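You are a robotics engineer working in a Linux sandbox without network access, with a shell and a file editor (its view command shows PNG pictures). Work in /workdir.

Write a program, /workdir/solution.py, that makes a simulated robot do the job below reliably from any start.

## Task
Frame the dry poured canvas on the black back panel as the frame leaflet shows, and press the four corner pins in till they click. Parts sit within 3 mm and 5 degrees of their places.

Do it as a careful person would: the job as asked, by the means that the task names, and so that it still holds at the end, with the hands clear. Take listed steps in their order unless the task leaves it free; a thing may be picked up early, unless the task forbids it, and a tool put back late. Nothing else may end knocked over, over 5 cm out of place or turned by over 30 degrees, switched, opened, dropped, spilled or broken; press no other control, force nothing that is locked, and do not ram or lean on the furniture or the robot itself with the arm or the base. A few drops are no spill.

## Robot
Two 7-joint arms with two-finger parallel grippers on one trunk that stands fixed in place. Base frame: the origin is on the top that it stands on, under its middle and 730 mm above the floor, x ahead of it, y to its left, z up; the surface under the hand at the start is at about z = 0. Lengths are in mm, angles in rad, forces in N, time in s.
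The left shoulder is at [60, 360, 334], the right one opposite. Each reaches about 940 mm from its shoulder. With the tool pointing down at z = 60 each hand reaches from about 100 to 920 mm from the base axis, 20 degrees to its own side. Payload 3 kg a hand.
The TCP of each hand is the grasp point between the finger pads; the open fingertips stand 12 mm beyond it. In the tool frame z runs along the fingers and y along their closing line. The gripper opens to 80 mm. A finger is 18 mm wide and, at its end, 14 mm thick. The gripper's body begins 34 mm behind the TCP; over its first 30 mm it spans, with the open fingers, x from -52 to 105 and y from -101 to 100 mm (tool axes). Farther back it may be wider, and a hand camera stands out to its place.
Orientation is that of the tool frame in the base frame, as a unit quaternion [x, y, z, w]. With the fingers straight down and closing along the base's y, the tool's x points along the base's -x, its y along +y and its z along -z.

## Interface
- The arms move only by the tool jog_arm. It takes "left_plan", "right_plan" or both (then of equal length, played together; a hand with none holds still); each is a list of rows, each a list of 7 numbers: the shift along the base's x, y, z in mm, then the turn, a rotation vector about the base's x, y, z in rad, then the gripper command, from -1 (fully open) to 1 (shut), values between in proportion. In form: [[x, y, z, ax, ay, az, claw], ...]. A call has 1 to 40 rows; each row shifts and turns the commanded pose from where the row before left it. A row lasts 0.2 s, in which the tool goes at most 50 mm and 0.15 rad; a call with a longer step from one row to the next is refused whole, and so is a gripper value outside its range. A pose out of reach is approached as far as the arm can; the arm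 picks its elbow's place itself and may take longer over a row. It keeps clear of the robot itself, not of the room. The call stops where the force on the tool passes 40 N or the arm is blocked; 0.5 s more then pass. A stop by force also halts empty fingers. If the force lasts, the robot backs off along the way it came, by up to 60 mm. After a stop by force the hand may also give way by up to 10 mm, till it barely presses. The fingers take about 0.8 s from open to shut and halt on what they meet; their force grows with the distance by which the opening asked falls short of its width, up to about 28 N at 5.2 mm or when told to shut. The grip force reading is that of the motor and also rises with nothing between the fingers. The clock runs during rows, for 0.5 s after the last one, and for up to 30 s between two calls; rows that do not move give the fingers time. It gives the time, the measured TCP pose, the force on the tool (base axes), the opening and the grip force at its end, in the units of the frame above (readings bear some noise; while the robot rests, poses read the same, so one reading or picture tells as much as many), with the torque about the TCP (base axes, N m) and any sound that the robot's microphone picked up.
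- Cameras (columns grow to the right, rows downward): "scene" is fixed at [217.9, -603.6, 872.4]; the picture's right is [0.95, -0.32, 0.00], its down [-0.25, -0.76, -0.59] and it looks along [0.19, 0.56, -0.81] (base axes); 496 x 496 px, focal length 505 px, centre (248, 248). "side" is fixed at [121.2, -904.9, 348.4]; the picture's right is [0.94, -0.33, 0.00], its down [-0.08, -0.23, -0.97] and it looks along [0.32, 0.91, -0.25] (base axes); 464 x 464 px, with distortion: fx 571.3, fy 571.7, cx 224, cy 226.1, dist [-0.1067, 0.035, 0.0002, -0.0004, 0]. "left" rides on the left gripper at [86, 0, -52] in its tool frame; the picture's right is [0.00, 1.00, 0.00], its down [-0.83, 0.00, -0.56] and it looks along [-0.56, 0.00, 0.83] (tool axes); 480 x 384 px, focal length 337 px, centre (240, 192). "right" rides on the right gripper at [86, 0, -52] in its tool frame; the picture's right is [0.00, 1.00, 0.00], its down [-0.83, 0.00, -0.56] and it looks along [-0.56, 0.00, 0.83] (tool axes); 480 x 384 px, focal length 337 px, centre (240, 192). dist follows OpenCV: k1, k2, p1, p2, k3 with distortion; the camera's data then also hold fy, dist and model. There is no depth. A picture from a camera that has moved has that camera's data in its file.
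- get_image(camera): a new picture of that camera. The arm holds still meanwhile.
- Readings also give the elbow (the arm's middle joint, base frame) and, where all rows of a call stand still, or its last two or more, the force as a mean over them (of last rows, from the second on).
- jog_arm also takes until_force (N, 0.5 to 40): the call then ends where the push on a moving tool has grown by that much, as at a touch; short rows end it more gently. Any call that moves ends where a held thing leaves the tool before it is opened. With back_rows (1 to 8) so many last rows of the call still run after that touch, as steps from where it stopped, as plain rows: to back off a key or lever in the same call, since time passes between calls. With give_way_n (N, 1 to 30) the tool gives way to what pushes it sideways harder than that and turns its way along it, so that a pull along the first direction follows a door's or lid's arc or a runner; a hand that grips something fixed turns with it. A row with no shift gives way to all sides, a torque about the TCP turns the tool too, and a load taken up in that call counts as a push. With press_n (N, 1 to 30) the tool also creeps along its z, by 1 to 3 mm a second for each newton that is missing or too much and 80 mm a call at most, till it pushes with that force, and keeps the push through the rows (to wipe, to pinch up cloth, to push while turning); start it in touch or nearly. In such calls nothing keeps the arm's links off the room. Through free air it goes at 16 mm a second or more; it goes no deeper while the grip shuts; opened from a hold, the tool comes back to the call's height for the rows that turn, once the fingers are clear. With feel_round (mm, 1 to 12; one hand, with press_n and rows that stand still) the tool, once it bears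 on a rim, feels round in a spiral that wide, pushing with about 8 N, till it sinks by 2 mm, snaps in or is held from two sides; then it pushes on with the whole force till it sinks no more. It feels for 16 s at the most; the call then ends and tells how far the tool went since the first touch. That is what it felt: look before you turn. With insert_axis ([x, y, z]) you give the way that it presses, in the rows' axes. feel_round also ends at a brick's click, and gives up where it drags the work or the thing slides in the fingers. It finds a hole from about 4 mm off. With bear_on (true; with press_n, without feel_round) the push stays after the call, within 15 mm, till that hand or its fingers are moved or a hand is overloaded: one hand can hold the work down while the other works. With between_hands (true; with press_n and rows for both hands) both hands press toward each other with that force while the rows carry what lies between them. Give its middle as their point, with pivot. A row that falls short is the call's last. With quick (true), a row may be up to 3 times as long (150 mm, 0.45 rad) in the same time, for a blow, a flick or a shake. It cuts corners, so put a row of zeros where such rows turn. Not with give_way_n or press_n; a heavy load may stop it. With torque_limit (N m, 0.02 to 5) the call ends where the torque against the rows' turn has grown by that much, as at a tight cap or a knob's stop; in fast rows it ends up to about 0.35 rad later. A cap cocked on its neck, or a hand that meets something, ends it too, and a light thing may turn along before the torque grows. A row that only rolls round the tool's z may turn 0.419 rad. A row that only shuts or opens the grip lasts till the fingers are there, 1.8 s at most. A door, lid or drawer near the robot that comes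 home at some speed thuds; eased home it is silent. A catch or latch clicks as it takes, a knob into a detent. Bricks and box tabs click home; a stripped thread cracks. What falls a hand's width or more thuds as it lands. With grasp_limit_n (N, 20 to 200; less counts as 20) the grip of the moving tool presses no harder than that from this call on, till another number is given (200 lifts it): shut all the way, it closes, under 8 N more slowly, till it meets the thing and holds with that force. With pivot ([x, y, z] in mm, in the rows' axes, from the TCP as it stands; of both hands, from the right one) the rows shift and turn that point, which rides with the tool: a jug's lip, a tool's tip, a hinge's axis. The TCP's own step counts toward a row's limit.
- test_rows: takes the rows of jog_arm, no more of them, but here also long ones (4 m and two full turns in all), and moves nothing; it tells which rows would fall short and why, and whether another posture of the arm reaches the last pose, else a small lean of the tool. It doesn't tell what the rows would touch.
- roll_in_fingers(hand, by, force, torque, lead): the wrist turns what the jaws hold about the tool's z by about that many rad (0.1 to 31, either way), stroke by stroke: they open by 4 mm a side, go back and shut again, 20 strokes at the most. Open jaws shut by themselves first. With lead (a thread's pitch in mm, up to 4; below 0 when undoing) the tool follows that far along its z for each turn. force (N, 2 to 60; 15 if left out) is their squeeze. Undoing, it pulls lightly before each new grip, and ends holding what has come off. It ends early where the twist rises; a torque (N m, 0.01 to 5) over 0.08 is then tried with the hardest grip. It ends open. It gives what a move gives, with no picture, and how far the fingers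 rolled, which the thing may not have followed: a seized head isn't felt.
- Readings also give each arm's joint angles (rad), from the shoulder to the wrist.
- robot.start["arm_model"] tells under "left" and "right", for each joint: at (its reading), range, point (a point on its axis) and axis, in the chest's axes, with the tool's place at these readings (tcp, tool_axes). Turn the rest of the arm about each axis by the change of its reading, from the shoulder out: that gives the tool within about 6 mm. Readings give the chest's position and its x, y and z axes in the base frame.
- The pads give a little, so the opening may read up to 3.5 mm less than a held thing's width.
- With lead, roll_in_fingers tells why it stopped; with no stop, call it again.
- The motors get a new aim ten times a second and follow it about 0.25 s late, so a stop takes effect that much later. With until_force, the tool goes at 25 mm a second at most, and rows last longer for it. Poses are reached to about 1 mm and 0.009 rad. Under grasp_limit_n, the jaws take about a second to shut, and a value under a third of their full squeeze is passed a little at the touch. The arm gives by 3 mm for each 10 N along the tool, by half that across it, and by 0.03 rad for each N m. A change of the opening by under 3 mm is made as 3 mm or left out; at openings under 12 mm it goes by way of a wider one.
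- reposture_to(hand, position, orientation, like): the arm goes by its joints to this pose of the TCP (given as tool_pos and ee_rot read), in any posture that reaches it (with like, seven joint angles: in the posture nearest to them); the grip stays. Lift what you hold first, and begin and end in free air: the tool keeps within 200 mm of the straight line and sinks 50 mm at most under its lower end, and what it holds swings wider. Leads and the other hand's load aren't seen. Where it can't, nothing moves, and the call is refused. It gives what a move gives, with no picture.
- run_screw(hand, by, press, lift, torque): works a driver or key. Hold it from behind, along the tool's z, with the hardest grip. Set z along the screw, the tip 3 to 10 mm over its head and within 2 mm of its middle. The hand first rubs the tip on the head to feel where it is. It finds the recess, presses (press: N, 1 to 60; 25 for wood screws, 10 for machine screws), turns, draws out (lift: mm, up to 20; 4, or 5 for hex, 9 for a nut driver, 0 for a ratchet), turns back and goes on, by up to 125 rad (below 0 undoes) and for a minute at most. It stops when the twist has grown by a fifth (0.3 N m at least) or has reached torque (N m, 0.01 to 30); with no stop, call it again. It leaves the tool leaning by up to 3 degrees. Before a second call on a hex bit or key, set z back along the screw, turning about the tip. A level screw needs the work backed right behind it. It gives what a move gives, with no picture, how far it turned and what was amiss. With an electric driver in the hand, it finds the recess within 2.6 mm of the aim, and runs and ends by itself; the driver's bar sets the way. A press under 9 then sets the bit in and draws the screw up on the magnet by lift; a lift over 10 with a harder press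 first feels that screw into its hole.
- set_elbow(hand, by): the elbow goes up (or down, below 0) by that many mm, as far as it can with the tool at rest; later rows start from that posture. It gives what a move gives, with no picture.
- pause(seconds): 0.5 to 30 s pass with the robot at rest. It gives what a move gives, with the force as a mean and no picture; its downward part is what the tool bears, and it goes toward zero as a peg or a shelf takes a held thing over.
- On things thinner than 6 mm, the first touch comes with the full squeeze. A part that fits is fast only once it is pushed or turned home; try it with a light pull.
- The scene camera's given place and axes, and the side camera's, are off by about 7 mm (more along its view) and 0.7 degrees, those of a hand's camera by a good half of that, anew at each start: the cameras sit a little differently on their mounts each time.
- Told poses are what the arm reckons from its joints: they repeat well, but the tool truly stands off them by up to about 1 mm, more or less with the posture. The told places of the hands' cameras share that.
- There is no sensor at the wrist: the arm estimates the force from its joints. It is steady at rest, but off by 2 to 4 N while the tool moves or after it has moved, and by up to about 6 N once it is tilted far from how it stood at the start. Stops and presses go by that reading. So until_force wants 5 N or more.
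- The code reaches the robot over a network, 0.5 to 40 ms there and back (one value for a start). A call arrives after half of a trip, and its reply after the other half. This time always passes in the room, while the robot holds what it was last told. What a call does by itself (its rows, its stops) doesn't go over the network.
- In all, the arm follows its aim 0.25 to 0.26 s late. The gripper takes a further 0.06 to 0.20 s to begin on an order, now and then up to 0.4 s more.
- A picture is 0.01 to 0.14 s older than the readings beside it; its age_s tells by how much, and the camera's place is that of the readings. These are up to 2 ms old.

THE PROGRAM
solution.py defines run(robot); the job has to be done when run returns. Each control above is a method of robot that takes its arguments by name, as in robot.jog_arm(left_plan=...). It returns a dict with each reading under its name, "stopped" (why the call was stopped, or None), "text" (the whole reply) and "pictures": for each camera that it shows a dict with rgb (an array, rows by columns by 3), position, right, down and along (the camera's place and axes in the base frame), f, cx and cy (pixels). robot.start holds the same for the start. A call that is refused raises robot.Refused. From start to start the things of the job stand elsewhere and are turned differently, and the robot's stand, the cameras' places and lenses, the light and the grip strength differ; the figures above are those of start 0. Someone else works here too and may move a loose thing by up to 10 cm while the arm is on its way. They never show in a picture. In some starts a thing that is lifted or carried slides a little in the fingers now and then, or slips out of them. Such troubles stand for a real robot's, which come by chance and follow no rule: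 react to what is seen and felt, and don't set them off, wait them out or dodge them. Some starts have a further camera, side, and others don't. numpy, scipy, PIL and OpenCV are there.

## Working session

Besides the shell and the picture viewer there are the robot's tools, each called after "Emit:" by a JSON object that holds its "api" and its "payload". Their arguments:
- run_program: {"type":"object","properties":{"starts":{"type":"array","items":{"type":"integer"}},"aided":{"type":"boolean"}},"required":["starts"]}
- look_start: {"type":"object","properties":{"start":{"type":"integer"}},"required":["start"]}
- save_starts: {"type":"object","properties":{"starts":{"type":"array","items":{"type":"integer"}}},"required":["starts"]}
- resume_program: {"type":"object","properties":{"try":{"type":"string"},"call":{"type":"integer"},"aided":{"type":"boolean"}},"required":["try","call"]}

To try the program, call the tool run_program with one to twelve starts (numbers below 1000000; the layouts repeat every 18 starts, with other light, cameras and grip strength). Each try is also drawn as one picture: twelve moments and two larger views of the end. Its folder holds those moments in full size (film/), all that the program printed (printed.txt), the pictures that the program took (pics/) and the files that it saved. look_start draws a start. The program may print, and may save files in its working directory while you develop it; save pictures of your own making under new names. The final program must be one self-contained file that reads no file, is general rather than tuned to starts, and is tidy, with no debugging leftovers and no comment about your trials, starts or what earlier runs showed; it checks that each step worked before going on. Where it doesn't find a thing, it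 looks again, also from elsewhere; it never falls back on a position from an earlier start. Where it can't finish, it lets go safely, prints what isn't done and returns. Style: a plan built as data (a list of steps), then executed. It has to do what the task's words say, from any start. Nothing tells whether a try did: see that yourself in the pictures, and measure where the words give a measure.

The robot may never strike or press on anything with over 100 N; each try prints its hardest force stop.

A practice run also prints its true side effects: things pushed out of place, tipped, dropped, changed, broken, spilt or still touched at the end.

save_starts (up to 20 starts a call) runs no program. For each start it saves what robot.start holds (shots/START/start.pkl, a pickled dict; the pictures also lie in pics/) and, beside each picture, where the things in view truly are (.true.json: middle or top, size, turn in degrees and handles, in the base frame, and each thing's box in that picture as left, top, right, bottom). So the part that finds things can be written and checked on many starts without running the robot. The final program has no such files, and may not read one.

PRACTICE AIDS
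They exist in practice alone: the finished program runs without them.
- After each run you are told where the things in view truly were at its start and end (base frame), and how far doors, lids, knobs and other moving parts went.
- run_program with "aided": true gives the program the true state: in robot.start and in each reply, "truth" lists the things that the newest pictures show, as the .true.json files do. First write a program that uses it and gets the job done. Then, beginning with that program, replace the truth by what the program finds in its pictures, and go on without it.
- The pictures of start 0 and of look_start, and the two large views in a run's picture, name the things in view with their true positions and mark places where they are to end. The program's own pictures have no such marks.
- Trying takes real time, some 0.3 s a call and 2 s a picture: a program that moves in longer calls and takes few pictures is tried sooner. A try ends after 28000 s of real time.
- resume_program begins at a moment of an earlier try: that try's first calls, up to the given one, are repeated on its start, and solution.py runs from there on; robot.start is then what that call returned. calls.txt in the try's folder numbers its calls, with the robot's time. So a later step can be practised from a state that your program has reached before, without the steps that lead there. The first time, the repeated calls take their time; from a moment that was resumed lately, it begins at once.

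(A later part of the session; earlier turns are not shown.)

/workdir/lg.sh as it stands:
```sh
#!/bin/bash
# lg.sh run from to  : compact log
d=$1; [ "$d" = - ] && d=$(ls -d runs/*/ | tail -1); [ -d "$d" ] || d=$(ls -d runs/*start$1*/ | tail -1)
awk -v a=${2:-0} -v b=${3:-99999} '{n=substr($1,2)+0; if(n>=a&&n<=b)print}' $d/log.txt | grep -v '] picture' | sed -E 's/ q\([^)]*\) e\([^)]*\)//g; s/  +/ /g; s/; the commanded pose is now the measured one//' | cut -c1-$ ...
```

```bash
cd /workdir; cat > ev.sh <<'E'
#!/bin/bash
# ev.sh run from to : events only
W=${W:-160} ./lg.sh "$@" | grep -E "${G:-#|stopped|sound|REFUSED|fall}" | grep -v STATE | sed -E 's/the force on the tool changed.*//; s/ \((left|right) hand\)://; s/ true-est / te/'
E
chmod +x ev.sh; G='#|press_pin/touch|seat_pin/touch|stopped|sound|REFUSED|fall' ./ev.sh - | head -90
```

```text
[10] # inspect pin 0.72 [ 2.4 0. 0.1 -1.4 -0.8 0.2] te[-0.6 0.2 0. ] tilt 83 at [-123.8 72.7 17. ] misfit 76.4
[11] # PICK pin [-123.8 72.7 17. ] L1.4(l39 k0 d0.2)
[16] # last_look pin 0.78 [ 0. 0.4 0.8 0. 0. -0. ] te[-0.1 0.9 -0.1] tilt 83
[22] # look_at_load pin 0.67 [-0.5 0.6 -0.7 -0.9 1.5 0. ] te[-0.4 0.6 -0.3] tilt 83
[23] test best_landing/within_reach/reaches left hand would fall short: row 3 (row 3: joint 5, 6 at its end (1 is at the shoulder); short by 30.0 mm and 0.175 r
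[23] # LAND 4.089493954409446
[29] # look_at_load pin 0.78 [ 1.8 0.5 -0. 1. -4.3 -0. ] te[0.3 2.8 0.6] tilt 1
[29] # seen_shift upper rail 0.60 [ 0.4 -0.1 -0. -0. 0. -0.1] te[-0.9 1.2 0.7] tilt 0
[31] jog seat_pin/touch {'until_force': 6} t=662 L8 p(445.5 144.4 105.3) F(-2.1 -0.4 2.0) w13.3 stopped in row 6 
[32] # look_at_load pin 0.62 [ 0.7 0.3 0. 0.4 -1.8 -0. ] te[0.1 2.9 0.3] tilt 4
[32] # seen_shift upper rail 0.65 [ 0.4 0.4 -0. -0. 0. -0.1] te[-0.9 1.7 0.7] tilt 0
[35] jog seat_pin/touch {'until_force': 6} t=665 L8 p(446.2 145.3 105.5) F(-2.0 -0.2 1.2) w13.3 stopped in row 5 
[36] # look_at_load pin 0.72 [ 0.9 0.1 -0.3 0.5 -2.1 -0. ] te[-0.1 3.9 0.3] tilt 3
[36] # seen_shift upper rail 0.63 [ 0. -1.4 0. -0. 0. -0.2] te[-1.4 -0.1 0.7] tilt 0
[39] jog seat_pin/touch {'until_force': 6} t=668 L8 p(446.6 149.2 105.4) F(-1.7 -0.3 0.6) w13.3 stopped in row 5 
[40] # look_at_load pin 0.59 [-0.1 0.4 0.4 -0.1 -0.1 -0. ] te[0.2 4.1 1. ] tilt 3
[40] # seen_shift upper rail 0.71 [ 0. 0.2 -0. -0. 0. -0.1] te[-1.3 1.5 0.7] tilt 0
[43] jog seat_pin/touch {'until_force': 6} t=672 L8 p(447.6 150.2 105.4) F(-2.8 1.1 0.4) w13.3 stopped in row 6 
[44] # look_at_load pin 0.57 [-0.3 -0.2 0.1 -0.1 0.8 0. ] te[0.3 3.7 1. ] tilt 4
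[44] # seen_shift upper rail 0.64 [ 0.5 0.5 -0. -0. 0. -0.1] te[-0.9 1.8 0.7] tilt 0
[47] jog seat_pin/touch {'until_force': 6} t=675 L8 p(446.8 147.2 105.5) F(-3.1 0.5 -0.8) w13.3 stopped in row 5 
[48] # look_at_load pin 0.73 [-1.5 -0.2 -0.2 -0.5 3.8 0. ] te[-0.7 2.4 1.1] tilt 4
[48] # seen_shift upper rail 0.68 [ 0.7 0.8 -0. -0. 0. -0.1] te[-0.6 2.1 0.7] tilt 0
[49] # SAYS Trying again: a pin does not go into its hole.
[51] test recover/lay_down/within_reach/reaches left hand would fall short: row 5 (row 5: joint 7 at its end (1 is at the shoulder); short by 13.0 mm and 0.262 
[52] test recover/lay_down/within_reach/reaches left hand would fall short: row 5 (row 5: joint 7 at its end (1 is at the shoulder); short by 12.0 mm and 0.244 
[55] reposture_to recover/lay_down/swing REFUSED it found no way there; nothing moved
[55] # SAYS Trying again: the left arm refused a move (it found no way there; nothing moved).
[61] reposture_to recover/lay_down/swing REFUSED it found no way there; nothing moved
[61] # SAYS Trying again: the left arm refused a move (it found no way there; nothing moved).
[69] # look_at_load pin 0.81 [ 0.1 -0.4 0.8 0.1 -0.6 -0. ] te[-0.6 0.2 1.7] tilt 86
[71] jog recover/lay_down/touch {'until_force': 6} t=708 L4 p(468.9 222.6 28.6) F(-0.2 -3.1 2.8) w13.4 stopped in row 4 the force on the tool chang
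[87] # inspect pin 0.69 [ 0.5 -0.5 -0.4 1.1 2.3 -0.5] te[-0.6 -0.4 -0.3] tilt 65 at [156.1 -34.9 12.3] misfit 98.0
[88] # PICK pin [156.1 -34.9 12.3] R2.3(l32 k0 d1.1)
[92] # last_look pin 0.70 [ 0. -0.3 0. 0.5 0. -0. ] te[-0.8 -0.7 -0.3] tilt 65
[98] # look_at_load pin 0.68 [ 1.1 -0.7 -0.8 0.1 -1.7 0. ] te[-0.4 -0.9 1. ] tilt 64
[99] # LAND 4.728669149893179
[105] # look_at_load pin 0.80 [ 2.6 0.5 0.5 0.7 -6.5 0. ] te[-0.8 -3.7 0.2] tilt 2
[105] # seen_shift upper rail 0.69 [-0.5 -2.5 -0. 0. 0. -0.2] te[-0.4 2.8 0.4] tilt 0
[107] jog seat_pin/touch {'until_force': 6} t=757 R8 p(444.1 -52.3 105.5) F(-0.4 -0.7 1.0) w13.4 stopped in row 5 
[108] # look_at_load pin 0.75 [-0.5 -0.1 0. 0.1 1.2 0. ] te[-0.8 -3.6 0.2] tilt 9
[108] # seen_shift upper rail 0.69 [-0. -0.5 -0. 0. 0. -0.1] te[-0.9 0.7 0.4] tilt 0
[111] jog seat_pin/touch {'until_force': 6} t=761 R8 p(443.7 -48.8 105.6) F(-1.0 -1.0 0.3) w13.4 stopped in row 5 
[112] # look_at_load pin 0.78 [-0. -0.2 -0.2 0.2 0.3 0. ] te[-0.5 -3.2 0.2] tilt 9
[112] # seen_shift upper rail 0.71 [-0. -0.8 -0. 0. 0. -0.1] te[-0.9 1.1 0.4] tilt 0
[115] jog seat_pin/touch {'until_force': 6} t=764 R8 p(443.8 -46.1 105.3) F(0.1 -0.1 1.5) w13.4 stopped in row 5 
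[116] # look_at_load pin 0.77 [-0.3 0.3 0.3 -0.1 0.5 0. ] te[-0.5 -3.7 0.2] tilt 9
[116] # seen_shift upper rail 0.61 [-0.2 -0.5 -0. 0. 0. -0.1] te[-0.7 0.8 0.4] tilt 0
[119] jog seat_pin/touch {'until_force': 6} t=768 R8 p(444.3 -45.2 105.3) F(-0.9 -0.2 2.0) w13.4 stopped in row 6 
[120] # look_at_load pin 0.80 [-0.2 -0.4 -0. 0.1 0.4 0. ] te[-1.3 -3.3 0.3] tilt 10
[120] # seen_shift upper rail 0.70 [ 0.2 -0.5 -0. 0. 0. -0.1] te[-1. 0.8 0.4] tilt 0
[123] jog seat_pin/touch {'until_force': 6} t=771 R8 p(443.9 -44.7 105.2) F(-1.1 -0.7 1.7) w13.4 stopped in row 5 
[124] # look_at_load pin 0.76 [-0.2 -0. -0.1 -0.1 0.5 0. ] te[-0.8 -3.6 0.4] tilt 10
[124] # seen_shift upper rail 0.67 [ 0.2 -0.5 -0. 0. 0. -0.1] te[-1.1 0.7 0.4] tilt 0
[125] # SAYS Trying again: a pin does not go into its hole.
[132] # look_at_load pin 0.81 [-0.7 0.3 0.4 -0.5 1.3 0. ] te[ 0.1 -0.1 1.8] tilt 90
[142] test inspect/close_views/within_reach/reaches right hand would fall short: row 4 (row 4: the arm would meet the robot's body; short by 10.0 mm and 0.227 r
[146] # inspect pin 0.86 [ 0.3 -0.2 0.3 1. 0.5 -0.1] te[0. 0.2 0.7] tilt 83 at [-209.7 -150.2 5.3] misfit 156.4
[147] test within_reach/reaches right hand would fall short: row 3, 4 (row 3: joint 7 at its end (1 is at the shoulder); short by 20.0 mm and 0.279 rad; another
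[147] # PICK pin [-209.7 -150.2 5.3] R1.3(l39 k0 d0.3)
[151] # last_look pin 0.82 [-0. 0.3 0.7 0.2 0. -0. ] te[-0.6 -0. 0.6] tilt 83
[157] # look_at_load pin 0.81 [-0.2 -0.2 -0.5 0.2 0.9 -0. ] te[-0.2 -0. -0.1] tilt 83
[158] # LAND 8.336637505012558
[163] # look_at_load pin 0.84 [ 2.4 -0.5 -1.1 0.1 -5.9 -0. ] te[ 0.2 -3.1 0.2] tilt 1
[163] # seen_shift upper rail 0.57 [ 0.2 1.2 -0. 0. 0. -0.1] te[-1.1 -0.9 0.4] tilt 0
[165] jog seat_pin/touch {'until_force': 6} t=838 R8 p(266.7 -50.6 103.1) F(0.4 0.0 1.0) w13.4 stopped in row 5 
[166] # look_at_load pin 0.78 [ 0.4 -0.2 -0.3 -0. -1. 0. ] te[ 0.1 -4.1 0.3] tilt 5
[166] # seen_shift upper rail 0.67 [ 0.7 0.6 0. 0. 0. -0. ] te[-1.6 -0.3 0.4] tilt 0
[169] jog seat_pin/touch {'until_force': 6} t=841 R8 p(267.2 -51.8 103.2) F(0.6 0.2 0.6) w13.4 stopped in row 5 
[170] # look_at_load pin 0.73 [-0.1 0.1 0.2 0. 0.1 0. ] te[-0.3 -3.6 1. ] tilt 6
[170] # seen_shift upper rail 0.67 [ 0.3 1.4 0. 0. 0. -0.1] te[-1.2 -1.2 0.4] tilt 0
[173] jog seat_pin/touch {'until_force': 6} t=844 R8 p(267.9 -50.9 103.1) F(0.3 0.1 0.6) w13.4 stopped in row 5 
[174] # look_at_load pin 0.79 [-0.6 0.1 0. 0. 1.6 -0. ] te[-0.2 -3. 0. ] tilt 5
[174] # seen_shift upper rail 0.62 [ 0.2 1.6 0. 0. 0. -0.1] te[-1.1 -1.3 0.4] tilt 0
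[177] jog seat_pin/touch {'until_force': 6} t=848 R8 p(266.6 -50.0 103.2) F(0.7 0.0 0.3) w13.4 stopped in row 5 
[178] # look_at_load pin 0.76 [ 0.7 0.5 -0.2 0. -1.7 0. ] te[-0.3 -4.5 0.1] tilt 5
[178] # seen_shift upper rail 0.65 [ 0.1 1.3 0. 0. 0. -0.1] te[-1. -1. 0.4] tilt 0
[181] jog seat_pin/touch {'until_force': 6} t=851 R8 p(266.6 -51.8 103.1) F(0.4 0.4 1.8) w13.4 stopped in row 4 
[182] # look_at_load pin 0.77 [-0.1 -0.3 0.2 -0.1 0.1 0. ] te[-0.4 -3.5 1.1] tilt 6
[182] # seen_shift upper rail 0.67 [ 0.3 1.2 -0. 0. 0. -0.1] te[-1.1 -0.9 0.4] tilt 0
[183] # SAYS Trying again: a pin does not go into its hole.
[191] # look_at_load pin 0.84 [-0.6 -0.1 0.5 0.5 1.4 -0. ] te[-0.9 -0.4 2.8] tilt 90
[205] # inspect pin 0.86 [ 0.1 -1.3 -0.2 2.3 -0. -0.3] te[-0.9 -0.8 -0.4] tilt 83 at [-208.7 -225.2 5.4] misfit 199.8
[206] # PICK pin [-208.7 -225.2 5.4] R1.3(l45 k0 d0.2)
[210] # last_look pin 0.69 [ 0. -0.1 0.2 -0.1 -0. 0. ] te[-1.1 -1. -0.5] tilt 83
[216] # look_at_load pin 0.82 [ 0. -0.7 -0.3 0.4 0.1 0. ] te[-0.8 -0.8 0.2] tilt 83
[217] # LAND 8.179653742725375
[222] # look_at_load pin 0.76 [ 2.3 -0.1 -1.6 0.1 -5.6 -0. ] te[ 0.4 -2.9 1. ] tilt 0
[222] # seen_shift upper rail 0.79 [-0.5 1.5 0. 0. -0. 0.2] te[-0.4 -1.2 0.4] tilt 0
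[224] jog seat_pin/touch {'until_force': 6} t=914 R8 p(450.1 -48.2 103.7) F(1.8 0.9 0.6) w13.4 stopped in row 6 
```

```bash
cd /workdir; wc -l src/*.py exp/*.py; cat mk.sh lg.sh ev.sh; cat src/a_geometry.py src/c_model.py
```

```text
   107 src/a_geometry.py
   348 src/b_vision.py
   135 src/c_model.py
   181 src/d_find.py
   176 src/e_arm.py
   125 src/f_room.py
   120 src/g_shop.py
   175 src/h_grips.py
   306 src/i_skills.py
   136 src/k_job.py
    21 exp/e1.py
    21 exp/e2.py
    20 exp/e3.py
    12 exp/e4.py
    10 exp/e5.py
     9 exp/e6.py
    42 exp/e7.py
    25 exp/e8.py
   163 exp/head.py
    35 exp/rec.py
    19 exp/s1.py
     9 exp/s2.py
    10 exp/s3.py
    59 exp/t1.py
    67 exp/t2.py
  2331 total
#!/bin/bash
# mk.sh [exp file] [run dir, call]  -> solution.py ; with run dir and call, embeds the state kept there
cat src/[a-y]_*.py exp/rec.py > solution.py
if [ -n "$2" ]; then python3 - "$2" "$3" >> solution.py <<'P'
import pickle,sys,glob,base64,zlib,os
d=sys.argv[1]; d=d if os.path.isdir(d) else sorted(glob.glob(f'runs/{d}_*'))[-1]
s=pickle.load(open(d+'/states.pkl','rb'))[int(sys.argv[2])]
print('import base64,zlib\nRESUME=pickle.loads(zlib.decompress(base64.b64decode(%r)))'%base64.b64encode(zlib.compress(pickle.dumps(s))))
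P
fi
[ -n "$LAST" ] && echo "LAST=$LAST" >> solution.py
cat "${1:-exp/t2.py}" >> solution.py
#!/bin/bash
# lg.sh run from to  : compact log
d=$1; [ "$d" = - ] && d=$(ls -d runs/*/ | tail -1); [ -d "$d" ] || d=$(ls -d runs/*start$1*/ | tail -1)
awk -v a=${2:-0} -v b=${3:-99999} '{n=substr($1,2)+0; if(n>=a&&n<=b)print}' $d/log.txt | grep -v '] picture' | sed -E 's/ q\([^)]*\) e\([^)]*\)//g; s/  +/ /g; s/; the commanded pose is now the measured one//' | cut -c1-${W:-230}
#!/bin/bash
# ev.sh run from to : events only
W=${W:-160} ./lg.sh "$@" | grep -E "${G:-#|stopped|sound|REFUSED|fall}" | grep -v STATE | sed -E 's/the force on the tool changed.*//; s/ \((left|right) hand\)://; s/ true-est / te/'
import collections
import itertools
import math

import cv2
import numpy as np
from scipy.linalg import block_diag
from scipy.spatial.transform import Rotation

# ---------------------------------------------------------------------------------------------
# Geometry. Poses are 4 x 4 matrices, lengths are in mm and named angles in degrees.
# ---------------------------------------------------------------------------------------------

UP = np.array([0.0, 0.0, 1.0])


def unit(v):
    return v / np.maximum(np.linalg.norm(v, axis=-1, keepdims=True), 1e-9)


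def ramp(x, low, high):
    """0 at low and 1 at high."""
    return np.clip((x - low) / (high - low), 0, 1)


def wrapped(degrees):
    return (degrees + 180) % 360 - 180


def pose(rotation=np.eye(3), place=(0, 0, 0)):
    T = np.eye(4)
    T[:3, :3], T[:3, 3] = rotation, place
    return T


def shift(x=0.0, y=0.0, z=0.0):
    return pose(place=(x, y, z))


def turn(axis, degrees):
    c, s = math.cos(math.radians(degrees)), math.sin(math.radians(degrees))
    i, j = {"x": (1, 2), "y": (2, 0), "z": (0, 1)}[axis]
    T = np.eye(4)
    T[i, i], T[i, j], T[j, i], T[j, j] = c, -s, s, c
    return T


def twist(v):
    """The pose of a shift v[:3] and a rotation vector v[3:]."""
    return pose(cv2.Rodrigues(np.array(v[3:], float))[0], v[:3])


def untwist(T):
    return np.r_[T[:3, 3], Rotation.from_matrix(T[:3, :3]).as_rotvec()]


def inverse(T):
    return pose(T[:3, :3].T, -T[:3, :3].T @ T[:3, 3])


def apply(T, points):
    return np.asarray(points, float) @ T[:3, :3].T + T[:3, 3]


def step_between(A, B):
    """The shift and the rotation vector, in base axes, that lead from pose A to pose B."""
    return np.r_[B[:3, 3] - A[:3, 3], Rotation.from_matrix(B[:3, :3] @ A[:3, :3].T).as_rotvec()]


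def stepped(A, step):
    return pose(twist(step)[:3, :3] @ A[:3, :3], A[:3, 3] + step[:3])


def heading(v):
    return math.degrees(math.atan2(v[1], v[0]))


def angle_between(a, b):
    return math.degrees(math.acos(np.clip(unit(a) @ unit(b), -1, 1)))


def box(x, y, z, T=np.eye(4)):
    """A box, given by its ranges in the frame T, as (pose of its middle, half sizes)."""
    ranges = np.array([x, y, z], float)
    return T @ shift(*ranges.mean(1)), abs(ranges[:, 1] - ranges[:, 0]) / 2


def placed(T, boxes):
    return [(T @ B, half) for B, half in boxes]


def inside(points, boxes, margin=0.0):
    return np.any([(abs(apply(inverse(B), points)) < half + margin).all(-1) for B, half in boxes], 0)


def hidden(eye, points, boxes, margin=0.0):
    """Which points lie behind or in one of the boxes, as seen from the eye."""
    if not len(boxes) or not len(points):
        return np.zeros(len(points), bool)
    B = np.array([b for b, _ in boxes])
    half = np.array([h for _, h in boxes])[:, None] + margin
    start = (eye - B[:, None, :3, 3]) @ B[:, :3, :3]
    ray = (points - eye) @ B[:, :3, :3]
    ray[abs(ray) < 1e-9] = 1e-9
    a, b = (-half - start) / ray, (half - start) / ray
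    enter, leave = np.minimum(a, b).max(2), np.maximum(a, b).min(2)
    return ((enter < leave) & (enter < 1) & (leave > 0)).any(0)


# ---------------------------------------------------------------------------------------------
# The kit, the bench and the gripper. A part's frame lies in its middle. The bench's frame lies
# on the table under the middle of the back panel, with the pin holder towards -y.
# ---------------------------------------------------------------------------------------------

BOARD_TOP, PANEL_TOP, CANVAS_TOP, FRAME_TOP = 12.0, 21.0, 54.0, 55.0
BOTH = (-1, 1)


def make_spacer():
    spacer = Shape("spacer", [box((-74, 74), (-10, 10), (-12.5, 3.5)),
                              box((-49, 49), (-10, 10), (3.5, 12.5))], white)
    half = [(74, -12.5), (74, 3.5), (49, 3.5), (49, 9.5), (46, 12.5)]
    return spacer.add_prism(half + [(-x, z) for x, z in half[::-1]], 9.7)


def make_rail(name, side):
    """A rail whose tongues are its lower half (side -1) or its upper half (side 1)."""
    rail = Shape(name, [box((-100, 100), (-10, 10), (0, 17 * side)),
                        box((-79.5, 79.5), (-10, 10), (0, -17 * side))], brown)
    half = [(79.5, -17 * side), (79.5, 0), (100, 0), (100, 17 * side)][::side]
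    rail.rings = [(np.array([90.0 * s, 0, max(0, 17 * side)]), 3.6, 1) for s in BOTH]
    return rail.add_prism(half + [(-x, z) for x, z in half[::-1]], 10)


TIP, HEAD = -24.5 * UP, 20 * UP


def make_pin():
    pin = Shape("pin", [box((-7.5, 7.5), (-7.5, 7.5), (15.5, 24.5)), box((-3, 3), (-3, 3), (-24.5, 15.5))],
                brass, long_axis=2, rounding=2.3)
    pin.lathes = [(np.zeros(3), [(0, -24.5), (1.5, -24.5), (3, -21.5), (3, 15.5), (7.4, 15.5), (7.4, 23.3),
                                 (6.2, 24.5), (0, 24.5)])]
    pin.core = np.array([(0, 0, z) for z in range(-20, 15, 3)]
                        + [(x, y, 20) for x, y in lattice((3.5, 3.5), 3.5)], float)
    pin.skin = np.concatenate([r * circle(12)[0] + z * UP for r, z in
                               [(7.5, 24), (7.5, 15.5), (1.5, -24.5), *((3, z) for z in range(-21, 15, 4))]])
    return pin


def make_canvas():
    """The canvas, whose rounded edges make it look a little smaller than it is."""
    canvas = Shape("canvas", [box((-75, 75), (-75, 75), (-8.5, 8.5))], painted, rounding=3.2)
    return canvas.add_blocks([box((-74.7, 74.7), (-74.7, 74.7), (-8, 5.7))])


PEGS = [(a * x, b * y) for x, y in ((40, 30), (90, 40), (40, 90)) for a in BOTH for b in BOTH]
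CORNERS = [(90 * a, 90 * b) for a in BOTH for b in BOTH]


def make_slab():
    slab = [box((-100, 100), (-100, 100), (BOARD_TOP, PANEL_TOP))]
    return Shape("back panel", slab).add_blocks(slab)


def make_panel():
    panel = make_slab()
    peg = [(0, 0), (3.8, 0), (3.8, 6), (2.7, 9), (0, 9)]
    panel.lathes = [(np.array([x, y, PANEL_TOP]), peg) for x, y in PEGS]
    panel.rings = [(np.array([x, y, PANEL_TOP]), 3.5, 1) for x, y in CORNERS]
    return panel


LEAN = turn("y", -60)


def make_leaflet():
    """The leaning sheet with its three darkest drawings, in a frame at the middle of its foot."""
    leaflet = Shape("leaflet", [box((6, 308), (-210, 210), (-6, -0.5), LEAN),
                                box((152, 200), (-210, 210), (0, 265))], black, long_axis=1)
    drawings = [[(28, -196.5), (117.5, -196.5), (117.5, -106.5), (28, -106.5)],
                [(189.5, 195), (225, 161.5), (204, 105), (168, 138)],
                [(76.5, -7), (110, -41), (91, -96), (81, -96), (46, -62.5), (67, -7)]]
    drawings = [apply(LEAN, np.c_[corners, np.zeros(len(corners))]) for corners in drawings]
    for corners in drawings:
        for start, end in zip(corners, np.roll(corners, -1, 0)):
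            leaflet.add_edge(start, end - start, LEAN[:3, 2], LEAN[:3, 2], 5)
    leaflet.core = np.concatenate([c + share * (c.mean(0) - c) for c in drawings for share in (0.15, 0.6)])
    return leaflet


SPACER, PIN, CANVAS, LEAFLET = make_spacer(), make_pin(), make_canvas(), make_leaflet()
SLAB, PANEL = make_slab(), make_panel()
LOWER_RAIL, UPPER_RAIL = make_rail("lower rail", -1), make_rail("upper rail", 1)

HOLDER = box((-87.5, 87.5), (-168, -147.6), (BOARD_TOP, 55))
BOARD = Shape("board", [box((-145, 145), (-380, 380), (0, BOARD_TOP)), HOLDER])
BOARD.add_blocks(BOARD.boxes, 8)
STOPS = [box((-40, 40), (100.2, 110.4), (BOARD_TOP, 19), turn("z", a)) for a in (0, 90, 180, 270)]
RESTS = [box((-14, 134), (y - 5, y + 5), (BOARD_TOP, 42)) for y in (-245, -314)]
FIXTURES = BOARD.boxes + PANEL.boxes + STOPS + RESTS
PEG_BOXES = [box((x - 4, x + 4), (y - 4, y + 4), (PANEL_TOP, 30)) for x, y in PEGS]
HOLDER_SOCKETS = [shift(x, -158, 39.5) for x in (-75, -25, 25, 75)]
LAUNDRY = [box((-135, 105), (-620, -405), (0, 45)), box((-132, 182), (398, 642), (0, 51)),
           box((-95, 145), (430, 625), (0, 70)), box((-95, 145), (490, 625), (0, 120))]
WALLS = [box((-500, 600), (645, 900), (0, 2000)), box((392, 700), (-1000, 900), (0, 2000))]
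BEYOND_BOARD = [box((0, 308), (-500, 500), (-6, 0), shift(150) @ LEAN), box((300, 450), (-500, 500), (0, 265))]

# The robot's own stand: the mast in the base frame, and an arm's column from under its shoulder.
MAST = [box((-22, 22), (-22, 22), (0, 900)), box((-110, 76), (-32, 28), (0, 110)), box((-50, 50), (-50, 50), (0, 45))]
COLUMN = [box((-63, 63), (-26, 26), (0, 400), turn("z", a)) for a in range(0, 180, 45)]
COLUMN += [box((-150, 0), (-95, 95), (0, 20)), box((-150, 0), (-68, 68), (0, 130))]

# Where the leaflet puts each kind of part, in the bench's frame.
SEATS = {
    SPACER: [shift(40 * s, 0, 33.5) @ turn("z", 90) for s in BOTH],
    CANVAS: [shift(0, 0, 45.5)],
    LOWER_RAIL: [shift(90 * s, 0, 38) @ turn("z", 90) for s in BOTH],
    UPPER_RAIL: [shift(0, 90 * s, 38) for s in BOTH],
    PIN: [shift(x, y, 39.5) for x, y in CORNERS],
}

DOWN = turn("y", 180)
FINGERTIP, FULL_OPENING = 12.0, 80.0
CAMERA_PLACE, CAMERA_LEAN = np.array([86.0, 0, -52]), 34.2
HAND_BOXES = [box((-23, 23), (-104, 104), (-60, -31)), box((-34, 34), (-104, 104), (-110, -60)),
              box((-56, -31), (-20, 20), (-86, -42)),
              box((-17, 17), (-17, 17), (-15, 15), shift(89.7, 0, -65.8) @ turn("y", 52)),
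              box((25, 85), (-10, 10), (-98, -68)), box((-47, 47), (-47, 47), (-275, -108)),
              box((0, 75), (0, 75), (-150, -105))]


def finger_boxes(inside, outside):
    """The room that the fingers pass through between two openings."""
    return [b for s in BOTH for b in (
        box((-9, 9), (s * inside / 2, s * (outside / 2 + 14)), (-6, FINGERTIP)),
        box((-10.5, 10.5), (s * (inside / 2 + 3), s * (outside / 2 + 20)), (-14, -6)),
        box((-10.5, 10.5), (s * (inside / 2 + 6), s * (outside / 2 + 26)), (-34, -14)))]


def finger_blinds(T, opening):
    """What the fingers hide from their hand's camera."""
    return [box((-12, 12), (s * (opening / 2 - 1), s * (opening / 2 + 28)), (-40, 14), T) for s in BOTH]
```

```bash
cd /workdir; cat src/i_skills.py
```

```text
# ---------------------------------------------------------------------------------------------
# Looking closely.
# ---------------------------------------------------------------------------------------------

MOST_LOOKS = 16


def close_views(shop, arm, points, distance, boxes):
    """Two pictures of these points from different sides, each where the boxes hide few of them."""
    middle, relief = points.mean(0), shop.relief()
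    poses = np.array([looking_at(middle, distance * k, yaw, pitch)
                      for k in (1, 1.3, 1.8) for yaw in range(0, 360, 20) for pitch in (-15, 5, 20, 34, 55)])
    eyes = clouds_at(poses, CAMERA_PLACE[None])[:, 0]
    sights = eyes - middle
    costs = summed(2 * np.log(np.linalg.norm(sights, axis=1) / distance),
                   lambda k: tightness(relief, clouds_at(poses[k], OPEN_HAND_SKIN), (10, 20), (25, 40)))
    costs = summed(hand_costs([arm], poses, relief, costs)[0],
                   lambda k: [4 * hidden(eye, points, boxes).mean() for eye in eyes[k]])
    arm.gap, views = FULL_OPENING, []
    while len(views) < 2 and np.isfinite(costs.min()):
        turns = [np.linalg.norm(step_between(arm.aim, T)[3:]) for T in poses]
        k = np.argmin(costs + 0.3 * np.array(turns))
        costs[k] = np.inf
        if shop.within_reach(arm, poses[k]):
            views.append(shop.look(arm, poses[k]))
            costs += 5 * ramp(unit(sights) @ unit(sights[k]), 0.8, 0.95)
    return views


def search(shop, shape):
    """Looks for the missing parts of a shape, each time where one is likeliest to lie unseen."""
    relief, boxes = shop.relief(), shop.scenery + shop.boxes()
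    spots = apply(shop.bench, lattice((*np.ptp(SEARCHED, axis=1) / 2, 0), 15)[::1] + (*SEARCHED.mean(1), 0))
    spots[:, 2] = relief.under(spots) + 6
    spots = spots[spots[:, 2] < 80]
    odds = 0.02 + 0.1 * inside(spots, placed(shop.bench, BOARD.boxes), 40)
    for part in [part for part in shop.lost if part.shape is shape][-2:]:
        odds += np.exp(-(np.linalg.norm(spots - part.place, axis=1) / 130) ** 2)
    near = np.linalg.norm(spots[::7, None] - spots, axis=2) < 90
    for _ in range(MOST_LOOKS):
        patch = near[np.argmax(near @ odds)]
        points = spots[patch][np.argsort(-odds[patch])[:60]]
        views = close_views(shop, shop.nearer_arm(points[0]), points, 270, boxes)
        if views:
            shop.sight_parts(views, (0, 12, 45))
        if not shop.missing([shape]):
            return
        odds[patch] *= 0.5
        for view in views:
            odds[view.shows(spots, boxes) & (np.linalg.norm(view.project(spots) - view.centre, axis=1) < 170)] *= 0.35


def floor_of(shop, part):
    """The relief of what a loose part may rest on, or None for one that sits on pegs or in a hole."""
    if part.shape is PIN and part.T[2, 2] > 0.9 or misfit(shop, part) < 22:
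        return None
    return shop.relief(*(other for other in shop.parts if other.place[2] >= part.place[2]))


def misfit(shop, part):
    """How far any point of a part is from where it would be in its nearest seat."""
    seats = alike(part.shape, shop.bench @ np.array(SEATS[part.shape]))
    points = part.shape.skin if part.shape is not PIN else np.outer((-24.5, 24.5), UP)
    return np.linalg.norm(clouds_at(seats, points) - apply(part.T, points), axis=2).max(1).min()


def lose(shop, part, why):
    shop.forget(part)
    raise Trouble(f"a {part.shape.name} {why}")


def inspect(shop, arm, part):
    """Measures where a part is, from close by."""
    boxes = shop.scenery + shop.boxes(part)
    views = close_views(shop, arm, apply(part.T, part.shape.core[::3]), 150 + 0.45 * max(part.shape.size), boxes)
    score, seen = settled([(part.shape, part.T)], views, boxes, floor_of(shop, part))
    if score < 0.45:
        lose(shop, part, "is not where it was")
    part.T = seen.T


def last_look(shop, arm, part):
    """Measures once more, from just above it, where on the level a part is."""
    steep = abs(part.T[2, :3]) > 0.7
    score, T = fit(part.shape, part.T, [arm.look()], np.r_[3 * ~steep, 3 * steep], shop.scenery + shop.boxes(part), (12, 8, 5, 3, 2, 2))
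    if score < 0.3 or math.dist(T[:3, 3], part.place) > 4:
        lose(shop, part, "has been moved")
    part.T = T


def look_at_load(shop, arm):
    """Measures how a part sits in the fingers. Gives the picture."""
    view, part = arm.look(), arm.load
    closing = abs(arm.hold[1, :3]) > 0.7
    spread = np.r_[np.where(closing, 0.7, 2), np.where(closing, 4, 1.5)]
    score, T = fit(part.shape, arm.T @ arm.hold, [view], spread, shop.boxes(), (16, 12, 8, 5, 3, 2, 2),
                   anchor=apply(inverse(arm.hold), 6 * UP))
    if score > 0.3:
        arm.hold = inverse(arm.T) @ T
    part.T = arm.T @ arm.hold
    return view


# ---------------------------------------------------------------------------------------------
# Taking parts and setting them down.
# ---------------------------------------------------------------------------------------------

def hover_over(shop, T, height):
    """The tool pose above T whose fingers are that far above all that is near them."""
    (room,) = shop.relief().headroom(finger_clouds(T[None], 0, 20), 2)
    return shift(z=max(height - room[0], height)) @ T


def take(shop, pick):
    arm, part, relief = pick.arm, pick.part, shop.relief(pick.part)
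    gaps = [gap for gap in (8, 6, 4.5, 3.5)
            if relief.headroom(finger_clouds((part.T @ pick.grip)[None], pick.width, gap), 3)[0] > 0.7]
    arm.gap = pick.width + 2 * max(gaps, default=LEAST_GAP)
    shop.go(arm, hover_over(shop, part.T @ pick.grip, 20))
    last_look(shop, arm, part)
    goal = part.T @ pick.grip
    arm.move(hover_over(shop, goal, 4), speed=8)
    if arm.touch(goal, 8, 3) and arm.T[2, 3] > goal[2, 3] + 1.2:
        raise Trouble(f"the fingers met something beside a {part.shape.name}")
    miss = apply(inverse(arm.T), goal[:3, 3]) * (1, 0, 1)
    arm.set_gap(0)
    (width,) = widths_across(part.shape, pick.square[None])
    if not width - 4 < arm.opening < pick.width + 2:
        raise Trouble(f"the fingers missed a {part.shape.name}")
    arm.load, arm.hold = part, shift(*miss) @ inverse(pick.square)
    arm.move(shift(z=12) @ arm.aim, speed=4)
    arm.move(shift(z=25) @ arm.aim, speed=8)
    look_at_load(shop, arm)


def let_go(shop, arm):
    part = arm.load
    part.T = arm.T @ arm.hold
    arm.load = None
    arm.set_gap(arm.opening + 1 + 2 * RELEASE_GAP)
    arm.move(hover_over(shop, arm.aim, 20), speed=8)
    return part


def best_landing(shop, arm, targets, most_drop):
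    """The best of the target poses for what a hand holds, and how far above it to let go; or None."""
    part, grip = arm.load, inverse(arm.hold)
    costs, drops = landings([arm], part.shape, grip[None], targets, shop.relief(), most_drop)
    for k in np.argsort(costs[0, 0])[:8]:
        if np.isfinite(costs[0, 0, k]) and shop.within_reach(arm, shift(z=drops[0, k]) @ targets[k] @ grip):
            return targets[k], drops[0, k]
    return None


def resting_places(shop, arm):
    """Poses on level ground, well clear of the frame, for what a hand holds; the most open first."""
    shape, relief = arm.load.shape, shop.relief()
    stances = alike(PIN, [LYING]) if shape is PIN else np.array([turn("x", roll) for roll in (0, 90, -90)])
    stance = stances[np.argmin((stances @ inverse(arm.hold))[:, 2, 2])]
    stance = shift(z=-apply(stance, shape.skin)[:, 2].min()) @ stance
    spots = [(x, y) for x in range(-210, 121, 30) for y in range(-350, 351, 25) if max(abs(x), abs(y)) > 170]
    targets = np.array([shop.bench @ shift(x, y) @ turn("z", yaw) @ stance for x, y in spots for yaw in range(0, 360, 45)])
    clouds = clouds_at(targets, shape.skin[::3])
    low, near, far = relief.under(clouds, -6).min(1), relief.under(clouds, 12).max(1), relief.under(clouds, 40).max(1)
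    targets[:, 2, 3] += low
    level = (near - low < 1) & (low < BOARD_TOP + 1)
    costs = np.where(level, ramp(far - low, 0, 30) + ramp(abs(targets[:, 1, 3] - shop.bench[1, 3]), 200, 600), np.inf)
    best = np.argsort(costs)[:min(level.sum(), 400)]
    costs = costs[best] + landings([arm], shape, inverse(arm.hold)[None], targets[best], relief, 3)[0][0, 0]
    return targets[best][np.argsort(costs)[:np.isfinite(costs).sum()]]


def lay_down(shop, arm):
    """Lays what a hand holds where it is best to be taken again."""
    shape, options = arm.load.shape, []
    relief = Relief([b for S in shop.seats_before(shape) for b in S], shop.relief())
    for T in resting_places(shop, arm)[:60:3]:
        picks = best_picks(shop.arms, Part(shape, T), shop.free_seats(shape), relief)
        if shop.within_reach(arm, T @ inverse(arm.hold)):
            options.append((picks[0].cost if picks else 99, T))
            if options[-1][0] < 1.2 + 0.25 * len(options) + 0.8 * (shape is not PIN):
                break
    if not options:
        raise Trouble(f"there is no room to lay down a {shape.name}")
    target = min(options, key=lambda option: option[0])[1]
    shop.go(arm, shift(z=20) @ target @ inverse(arm.hold))
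    look_at_load(shop, arm)
    goal = target @ inverse(arm.hold)
    arm.move(shift(z=6) @ goal, speed=6)
    arm.touch(shift(z=-1) @ goal, 6)
    let_go(shop, arm).T = target


def seen_shift(shop, arm, view, shape, T, blinds=()):
    """The small shift that takes a thing from pose T to where a picture shows it."""
    boxes = [*blinds, *placed(shop.bench, STOPS + [HOLDER]), *arm.load.boxes]
    boxes += [b for part in shop.parts if part.T is not T and part is not arm.load for b in part.boxes]
    score, seen = fit(shape, T, [view], (1.2, 1.2, 0, 0, 0, 0.3), boxes, (6, 4, 3, 2, 2))
    return seen @ inverse(T) if score > 0.35 and math.dist(seen[:3, 3], T[:3, 3]) < 3 else np.eye(4)


def seat_bar(shop, arm, seat, drop):
    """Lowers a spacer or a rail onto its pegs."""
    shape = arm.load.shape
    shop.go(arm, shift(z=20 if shape is SPACER else 40) @ seat @ inverse(arm.hold))
    view = look_at_load(shop, arm)
    seat = seen_shift(shop, arm, view, PANEL, shop.bench) @ seat
    outward = np.sign(apply(inverse(seat), shop.bench[:3, 3])[1]) * -1
    if shape is UPPER_RAIL:
        dip, grip = shift(80) @ turn("y", 2.2) @ shift(-80), inverse(arm.hold)
        arm.move(*(seat @ shift(x, 1.3 * outward, z) @ dip @ grip for x, z in ((-2.5, 24), (-2.5, 14))), speed=3, until_force=10)
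        arm.move(*(seat @ shift(x, 1.3 * outward, z) @ tilt @ grip for x, z, tilt in
                   ((1.3, 14, dip), (1.3, 14, np.eye(4)))), speed=1.5)
    goal = seat @ shift(0, 0.4 * outward * (shape is not SPACER)) @ inverse(arm.hold)
    arm.move(shift(z=13) @ goal, speed=4)
    arm.touch(shift(z=drop - 3 * (shape is SPACER)) @ goal, 10, 1.5)
    let_go(shop, arm).T = seat


def seat_pin(shop, arm, seat, drop):
    """Puts a pin into its hole. Where its tip meets the rail, a picture tells how far off it is."""
    pin = arm.load
    rail = min((part for part in shop.parts if part.shape is UPPER_RAIL), key=lambda part: math.dist(part.place, seat[:3, 3]))
    hole = min(apply(rail.T, [centre for centre, _, _ in UPPER_RAIL.rings]), key=lambda p: math.dist(p, seat[:3, 3]))
    far_end = [box((-100, 100), (-11, 11), (-18, 18), rail.T @ shift(-0.5 * apply(inverse(rail.T), hole)[0]))]
    depth = FRAME_TOP - apply(seat, TIP)[2]
    shop.go(arm, shift(z=depth + 8) @ seat @ inverse(arm.hold))
    view = look_at_load(shop, arm)
    seen = apply(seen_shift(shop, arm, view, UPPER_RAIL, rail.T, far_end), hole)
    goal = pose(seat[:3, :3], (*seen[:2], seat[2, 3])) @ inverse(arm.hold)
    for _ in range(5):
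        arm.move(shift(z=depth + 3) @ goal, speed=3)
        if not arm.touch(shift(z=depth - 8) @ goal, 6, 1.5):
            arm.touch(shift(z=drop + 1) @ goal, 14, 2)
            let_go(shop, arm).T = shift(z=9) @ seat
            return press_pin(shop, pin)
        view = look_at_load(shop, arm)
        seen = apply(seen_shift(shop, arm, view, UPPER_RAIL, rail.T, far_end), hole)
        miss = seen - moved_to_height(pin.T @ shift(*TIP), view.eye, seen[2])[:3, 3]
        goal = pose(goal[:3, :3], (*(arm.T[:3, 3] + np.clip(miss, -4, 4))[:2], goal[2, 3]))
        arm.move(shift(z=3) @ arm.aim, speed=3)
    raise Trouble("a pin does not go into its hole")


def press_pin(shop, pin):
    """Presses a pin home with shut fingertips, and feels how high its head then stands."""
    seat = min(shop.free_seats(PIN), key=lambda S: math.dist(S[:3, 3], pin.place))
    poses = np.array([tool_pose(apply(seat, FINGERTIP * UP - TIP), yaw) for yaw in range(0, 360, 30)])
    costs = hand_costs(shop.arms, poses, shop.relief(pin)) + [[arm is not shop.arm_at_work()] for arm in shop.arms]
    a, k = np.unravel_index(costs.argmin(), costs.shape)
    arm, home = shop.arms[a], poses[k]
    arm.gap = 0
    shop.go(arm, shift(z=45) @ home)
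    arm.touch(shift(z=-6) @ home, 6, 3)
    for force in (16, 26, 34):
        arm.touch(shift(z=-16) @ home, force, 1.5)
    arm.touch(shift(z=-6) @ home, 6, 1)
    proud = arm.T[2, 3] - home[2, 3]
    arm.move(shift(z=45) @ home, speed=10)
    if proud < -4:
        lose(shop, pin, "is not in its hole")
    pin.T, pin.seated = shift(z=max(proud, 0)) @ seat, proud < 1.5


def lay_canvas(shop, canvas):
    """Squeezes the canvas between the open fingers of both hands and carries it onto the spacers."""
    T = shift(*canvas.place) @ turn("z", (heading(canvas.T[:3, 0]) + 45) % 90 - 45)
    sides = {arm: tool_pose((0, 90 * arm.side, 5.5), -90 * arm.side) for arm in shop.arms}
    for arm in shop.arms:
        arm.gap = FULL_OPENING
    shop.park(shop.right)
    shop.travel(shop.left, shift(z=45) @ T @ sides[shop.left])
    shop.travel(shop.right, shift(z=45) @ T @ sides[shop.right])
    last_look(shop, shop.right, canvas)
    T = shift(*canvas.place) @ turn("z", (heading(canvas.T[:3, 0]) + 45) % 90 - 45)
    if drive({arm: [T @ side] for arm, side in sides.items()}, 5, until_force=8):
        raise Trouble("the fingers met something beside the canvas")
    drive({arm: [arm.aim] * 10 for arm in shop.arms}, 5, between_hands=True, press_n=15)
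    for arm in shop.arms:
        arm.aim = arm.T
    span = math.dist(*(arm.T[:3, 3] for arm in shop.arms))
    if not 162 < span < 173:
        raise Trouble("the hands missed the canvas")
    across = T[:3, 1]
    T = shift(*across * (across @ (sum(arm.T[:3, 3] for arm in shop.arms) / 2 - T[:3, 3]))) @ T
    holds = {arm: inverse(T) @ arm.aim for arm in shop.arms}
    (seat,) = shop.free_seats(CANVAS)

    def carry(*poses, speed, **options):
        return drive({arm: [P @ hold for P in poses] for arm, hold in holds.items()}, speed, **options)

    lift = 88 - T[2, 3]
    carry(shift(z=10) @ T, speed=3)
    carry(shift(z=lift) @ T, shift(z=88 - seat[2, 3]) @ seat, shift(z=14) @ seat, speed=10)
    views = [arm.look() for arm in shop.arms]
    score, seen = fit(CANVAS, shift(z=14) @ seat, views, (4, 4, 2, 2, 2, 2))
    if score > 0.35:
        holds = {arm: inverse(shift(*seen[:2, 3], seat[2, 3] + 14) @ turn("z", heading(seen[:3, 0]))) @ arm.aim for arm in shop.arms}
    carry(shift(z=11) @ seat, speed=2)
    carry(shift(z=-3) @ seat, speed=1.5, until_force=8)
    drive({arm: [shift(0, 8 * arm.side) @ arm.aim, shift(0, 8 * arm.side, 60) @ arm.aim] for arm in shop.arms}, 8)
    canvas.T = seat
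    for arm in shop.arms:
        shop.park(arm)
```

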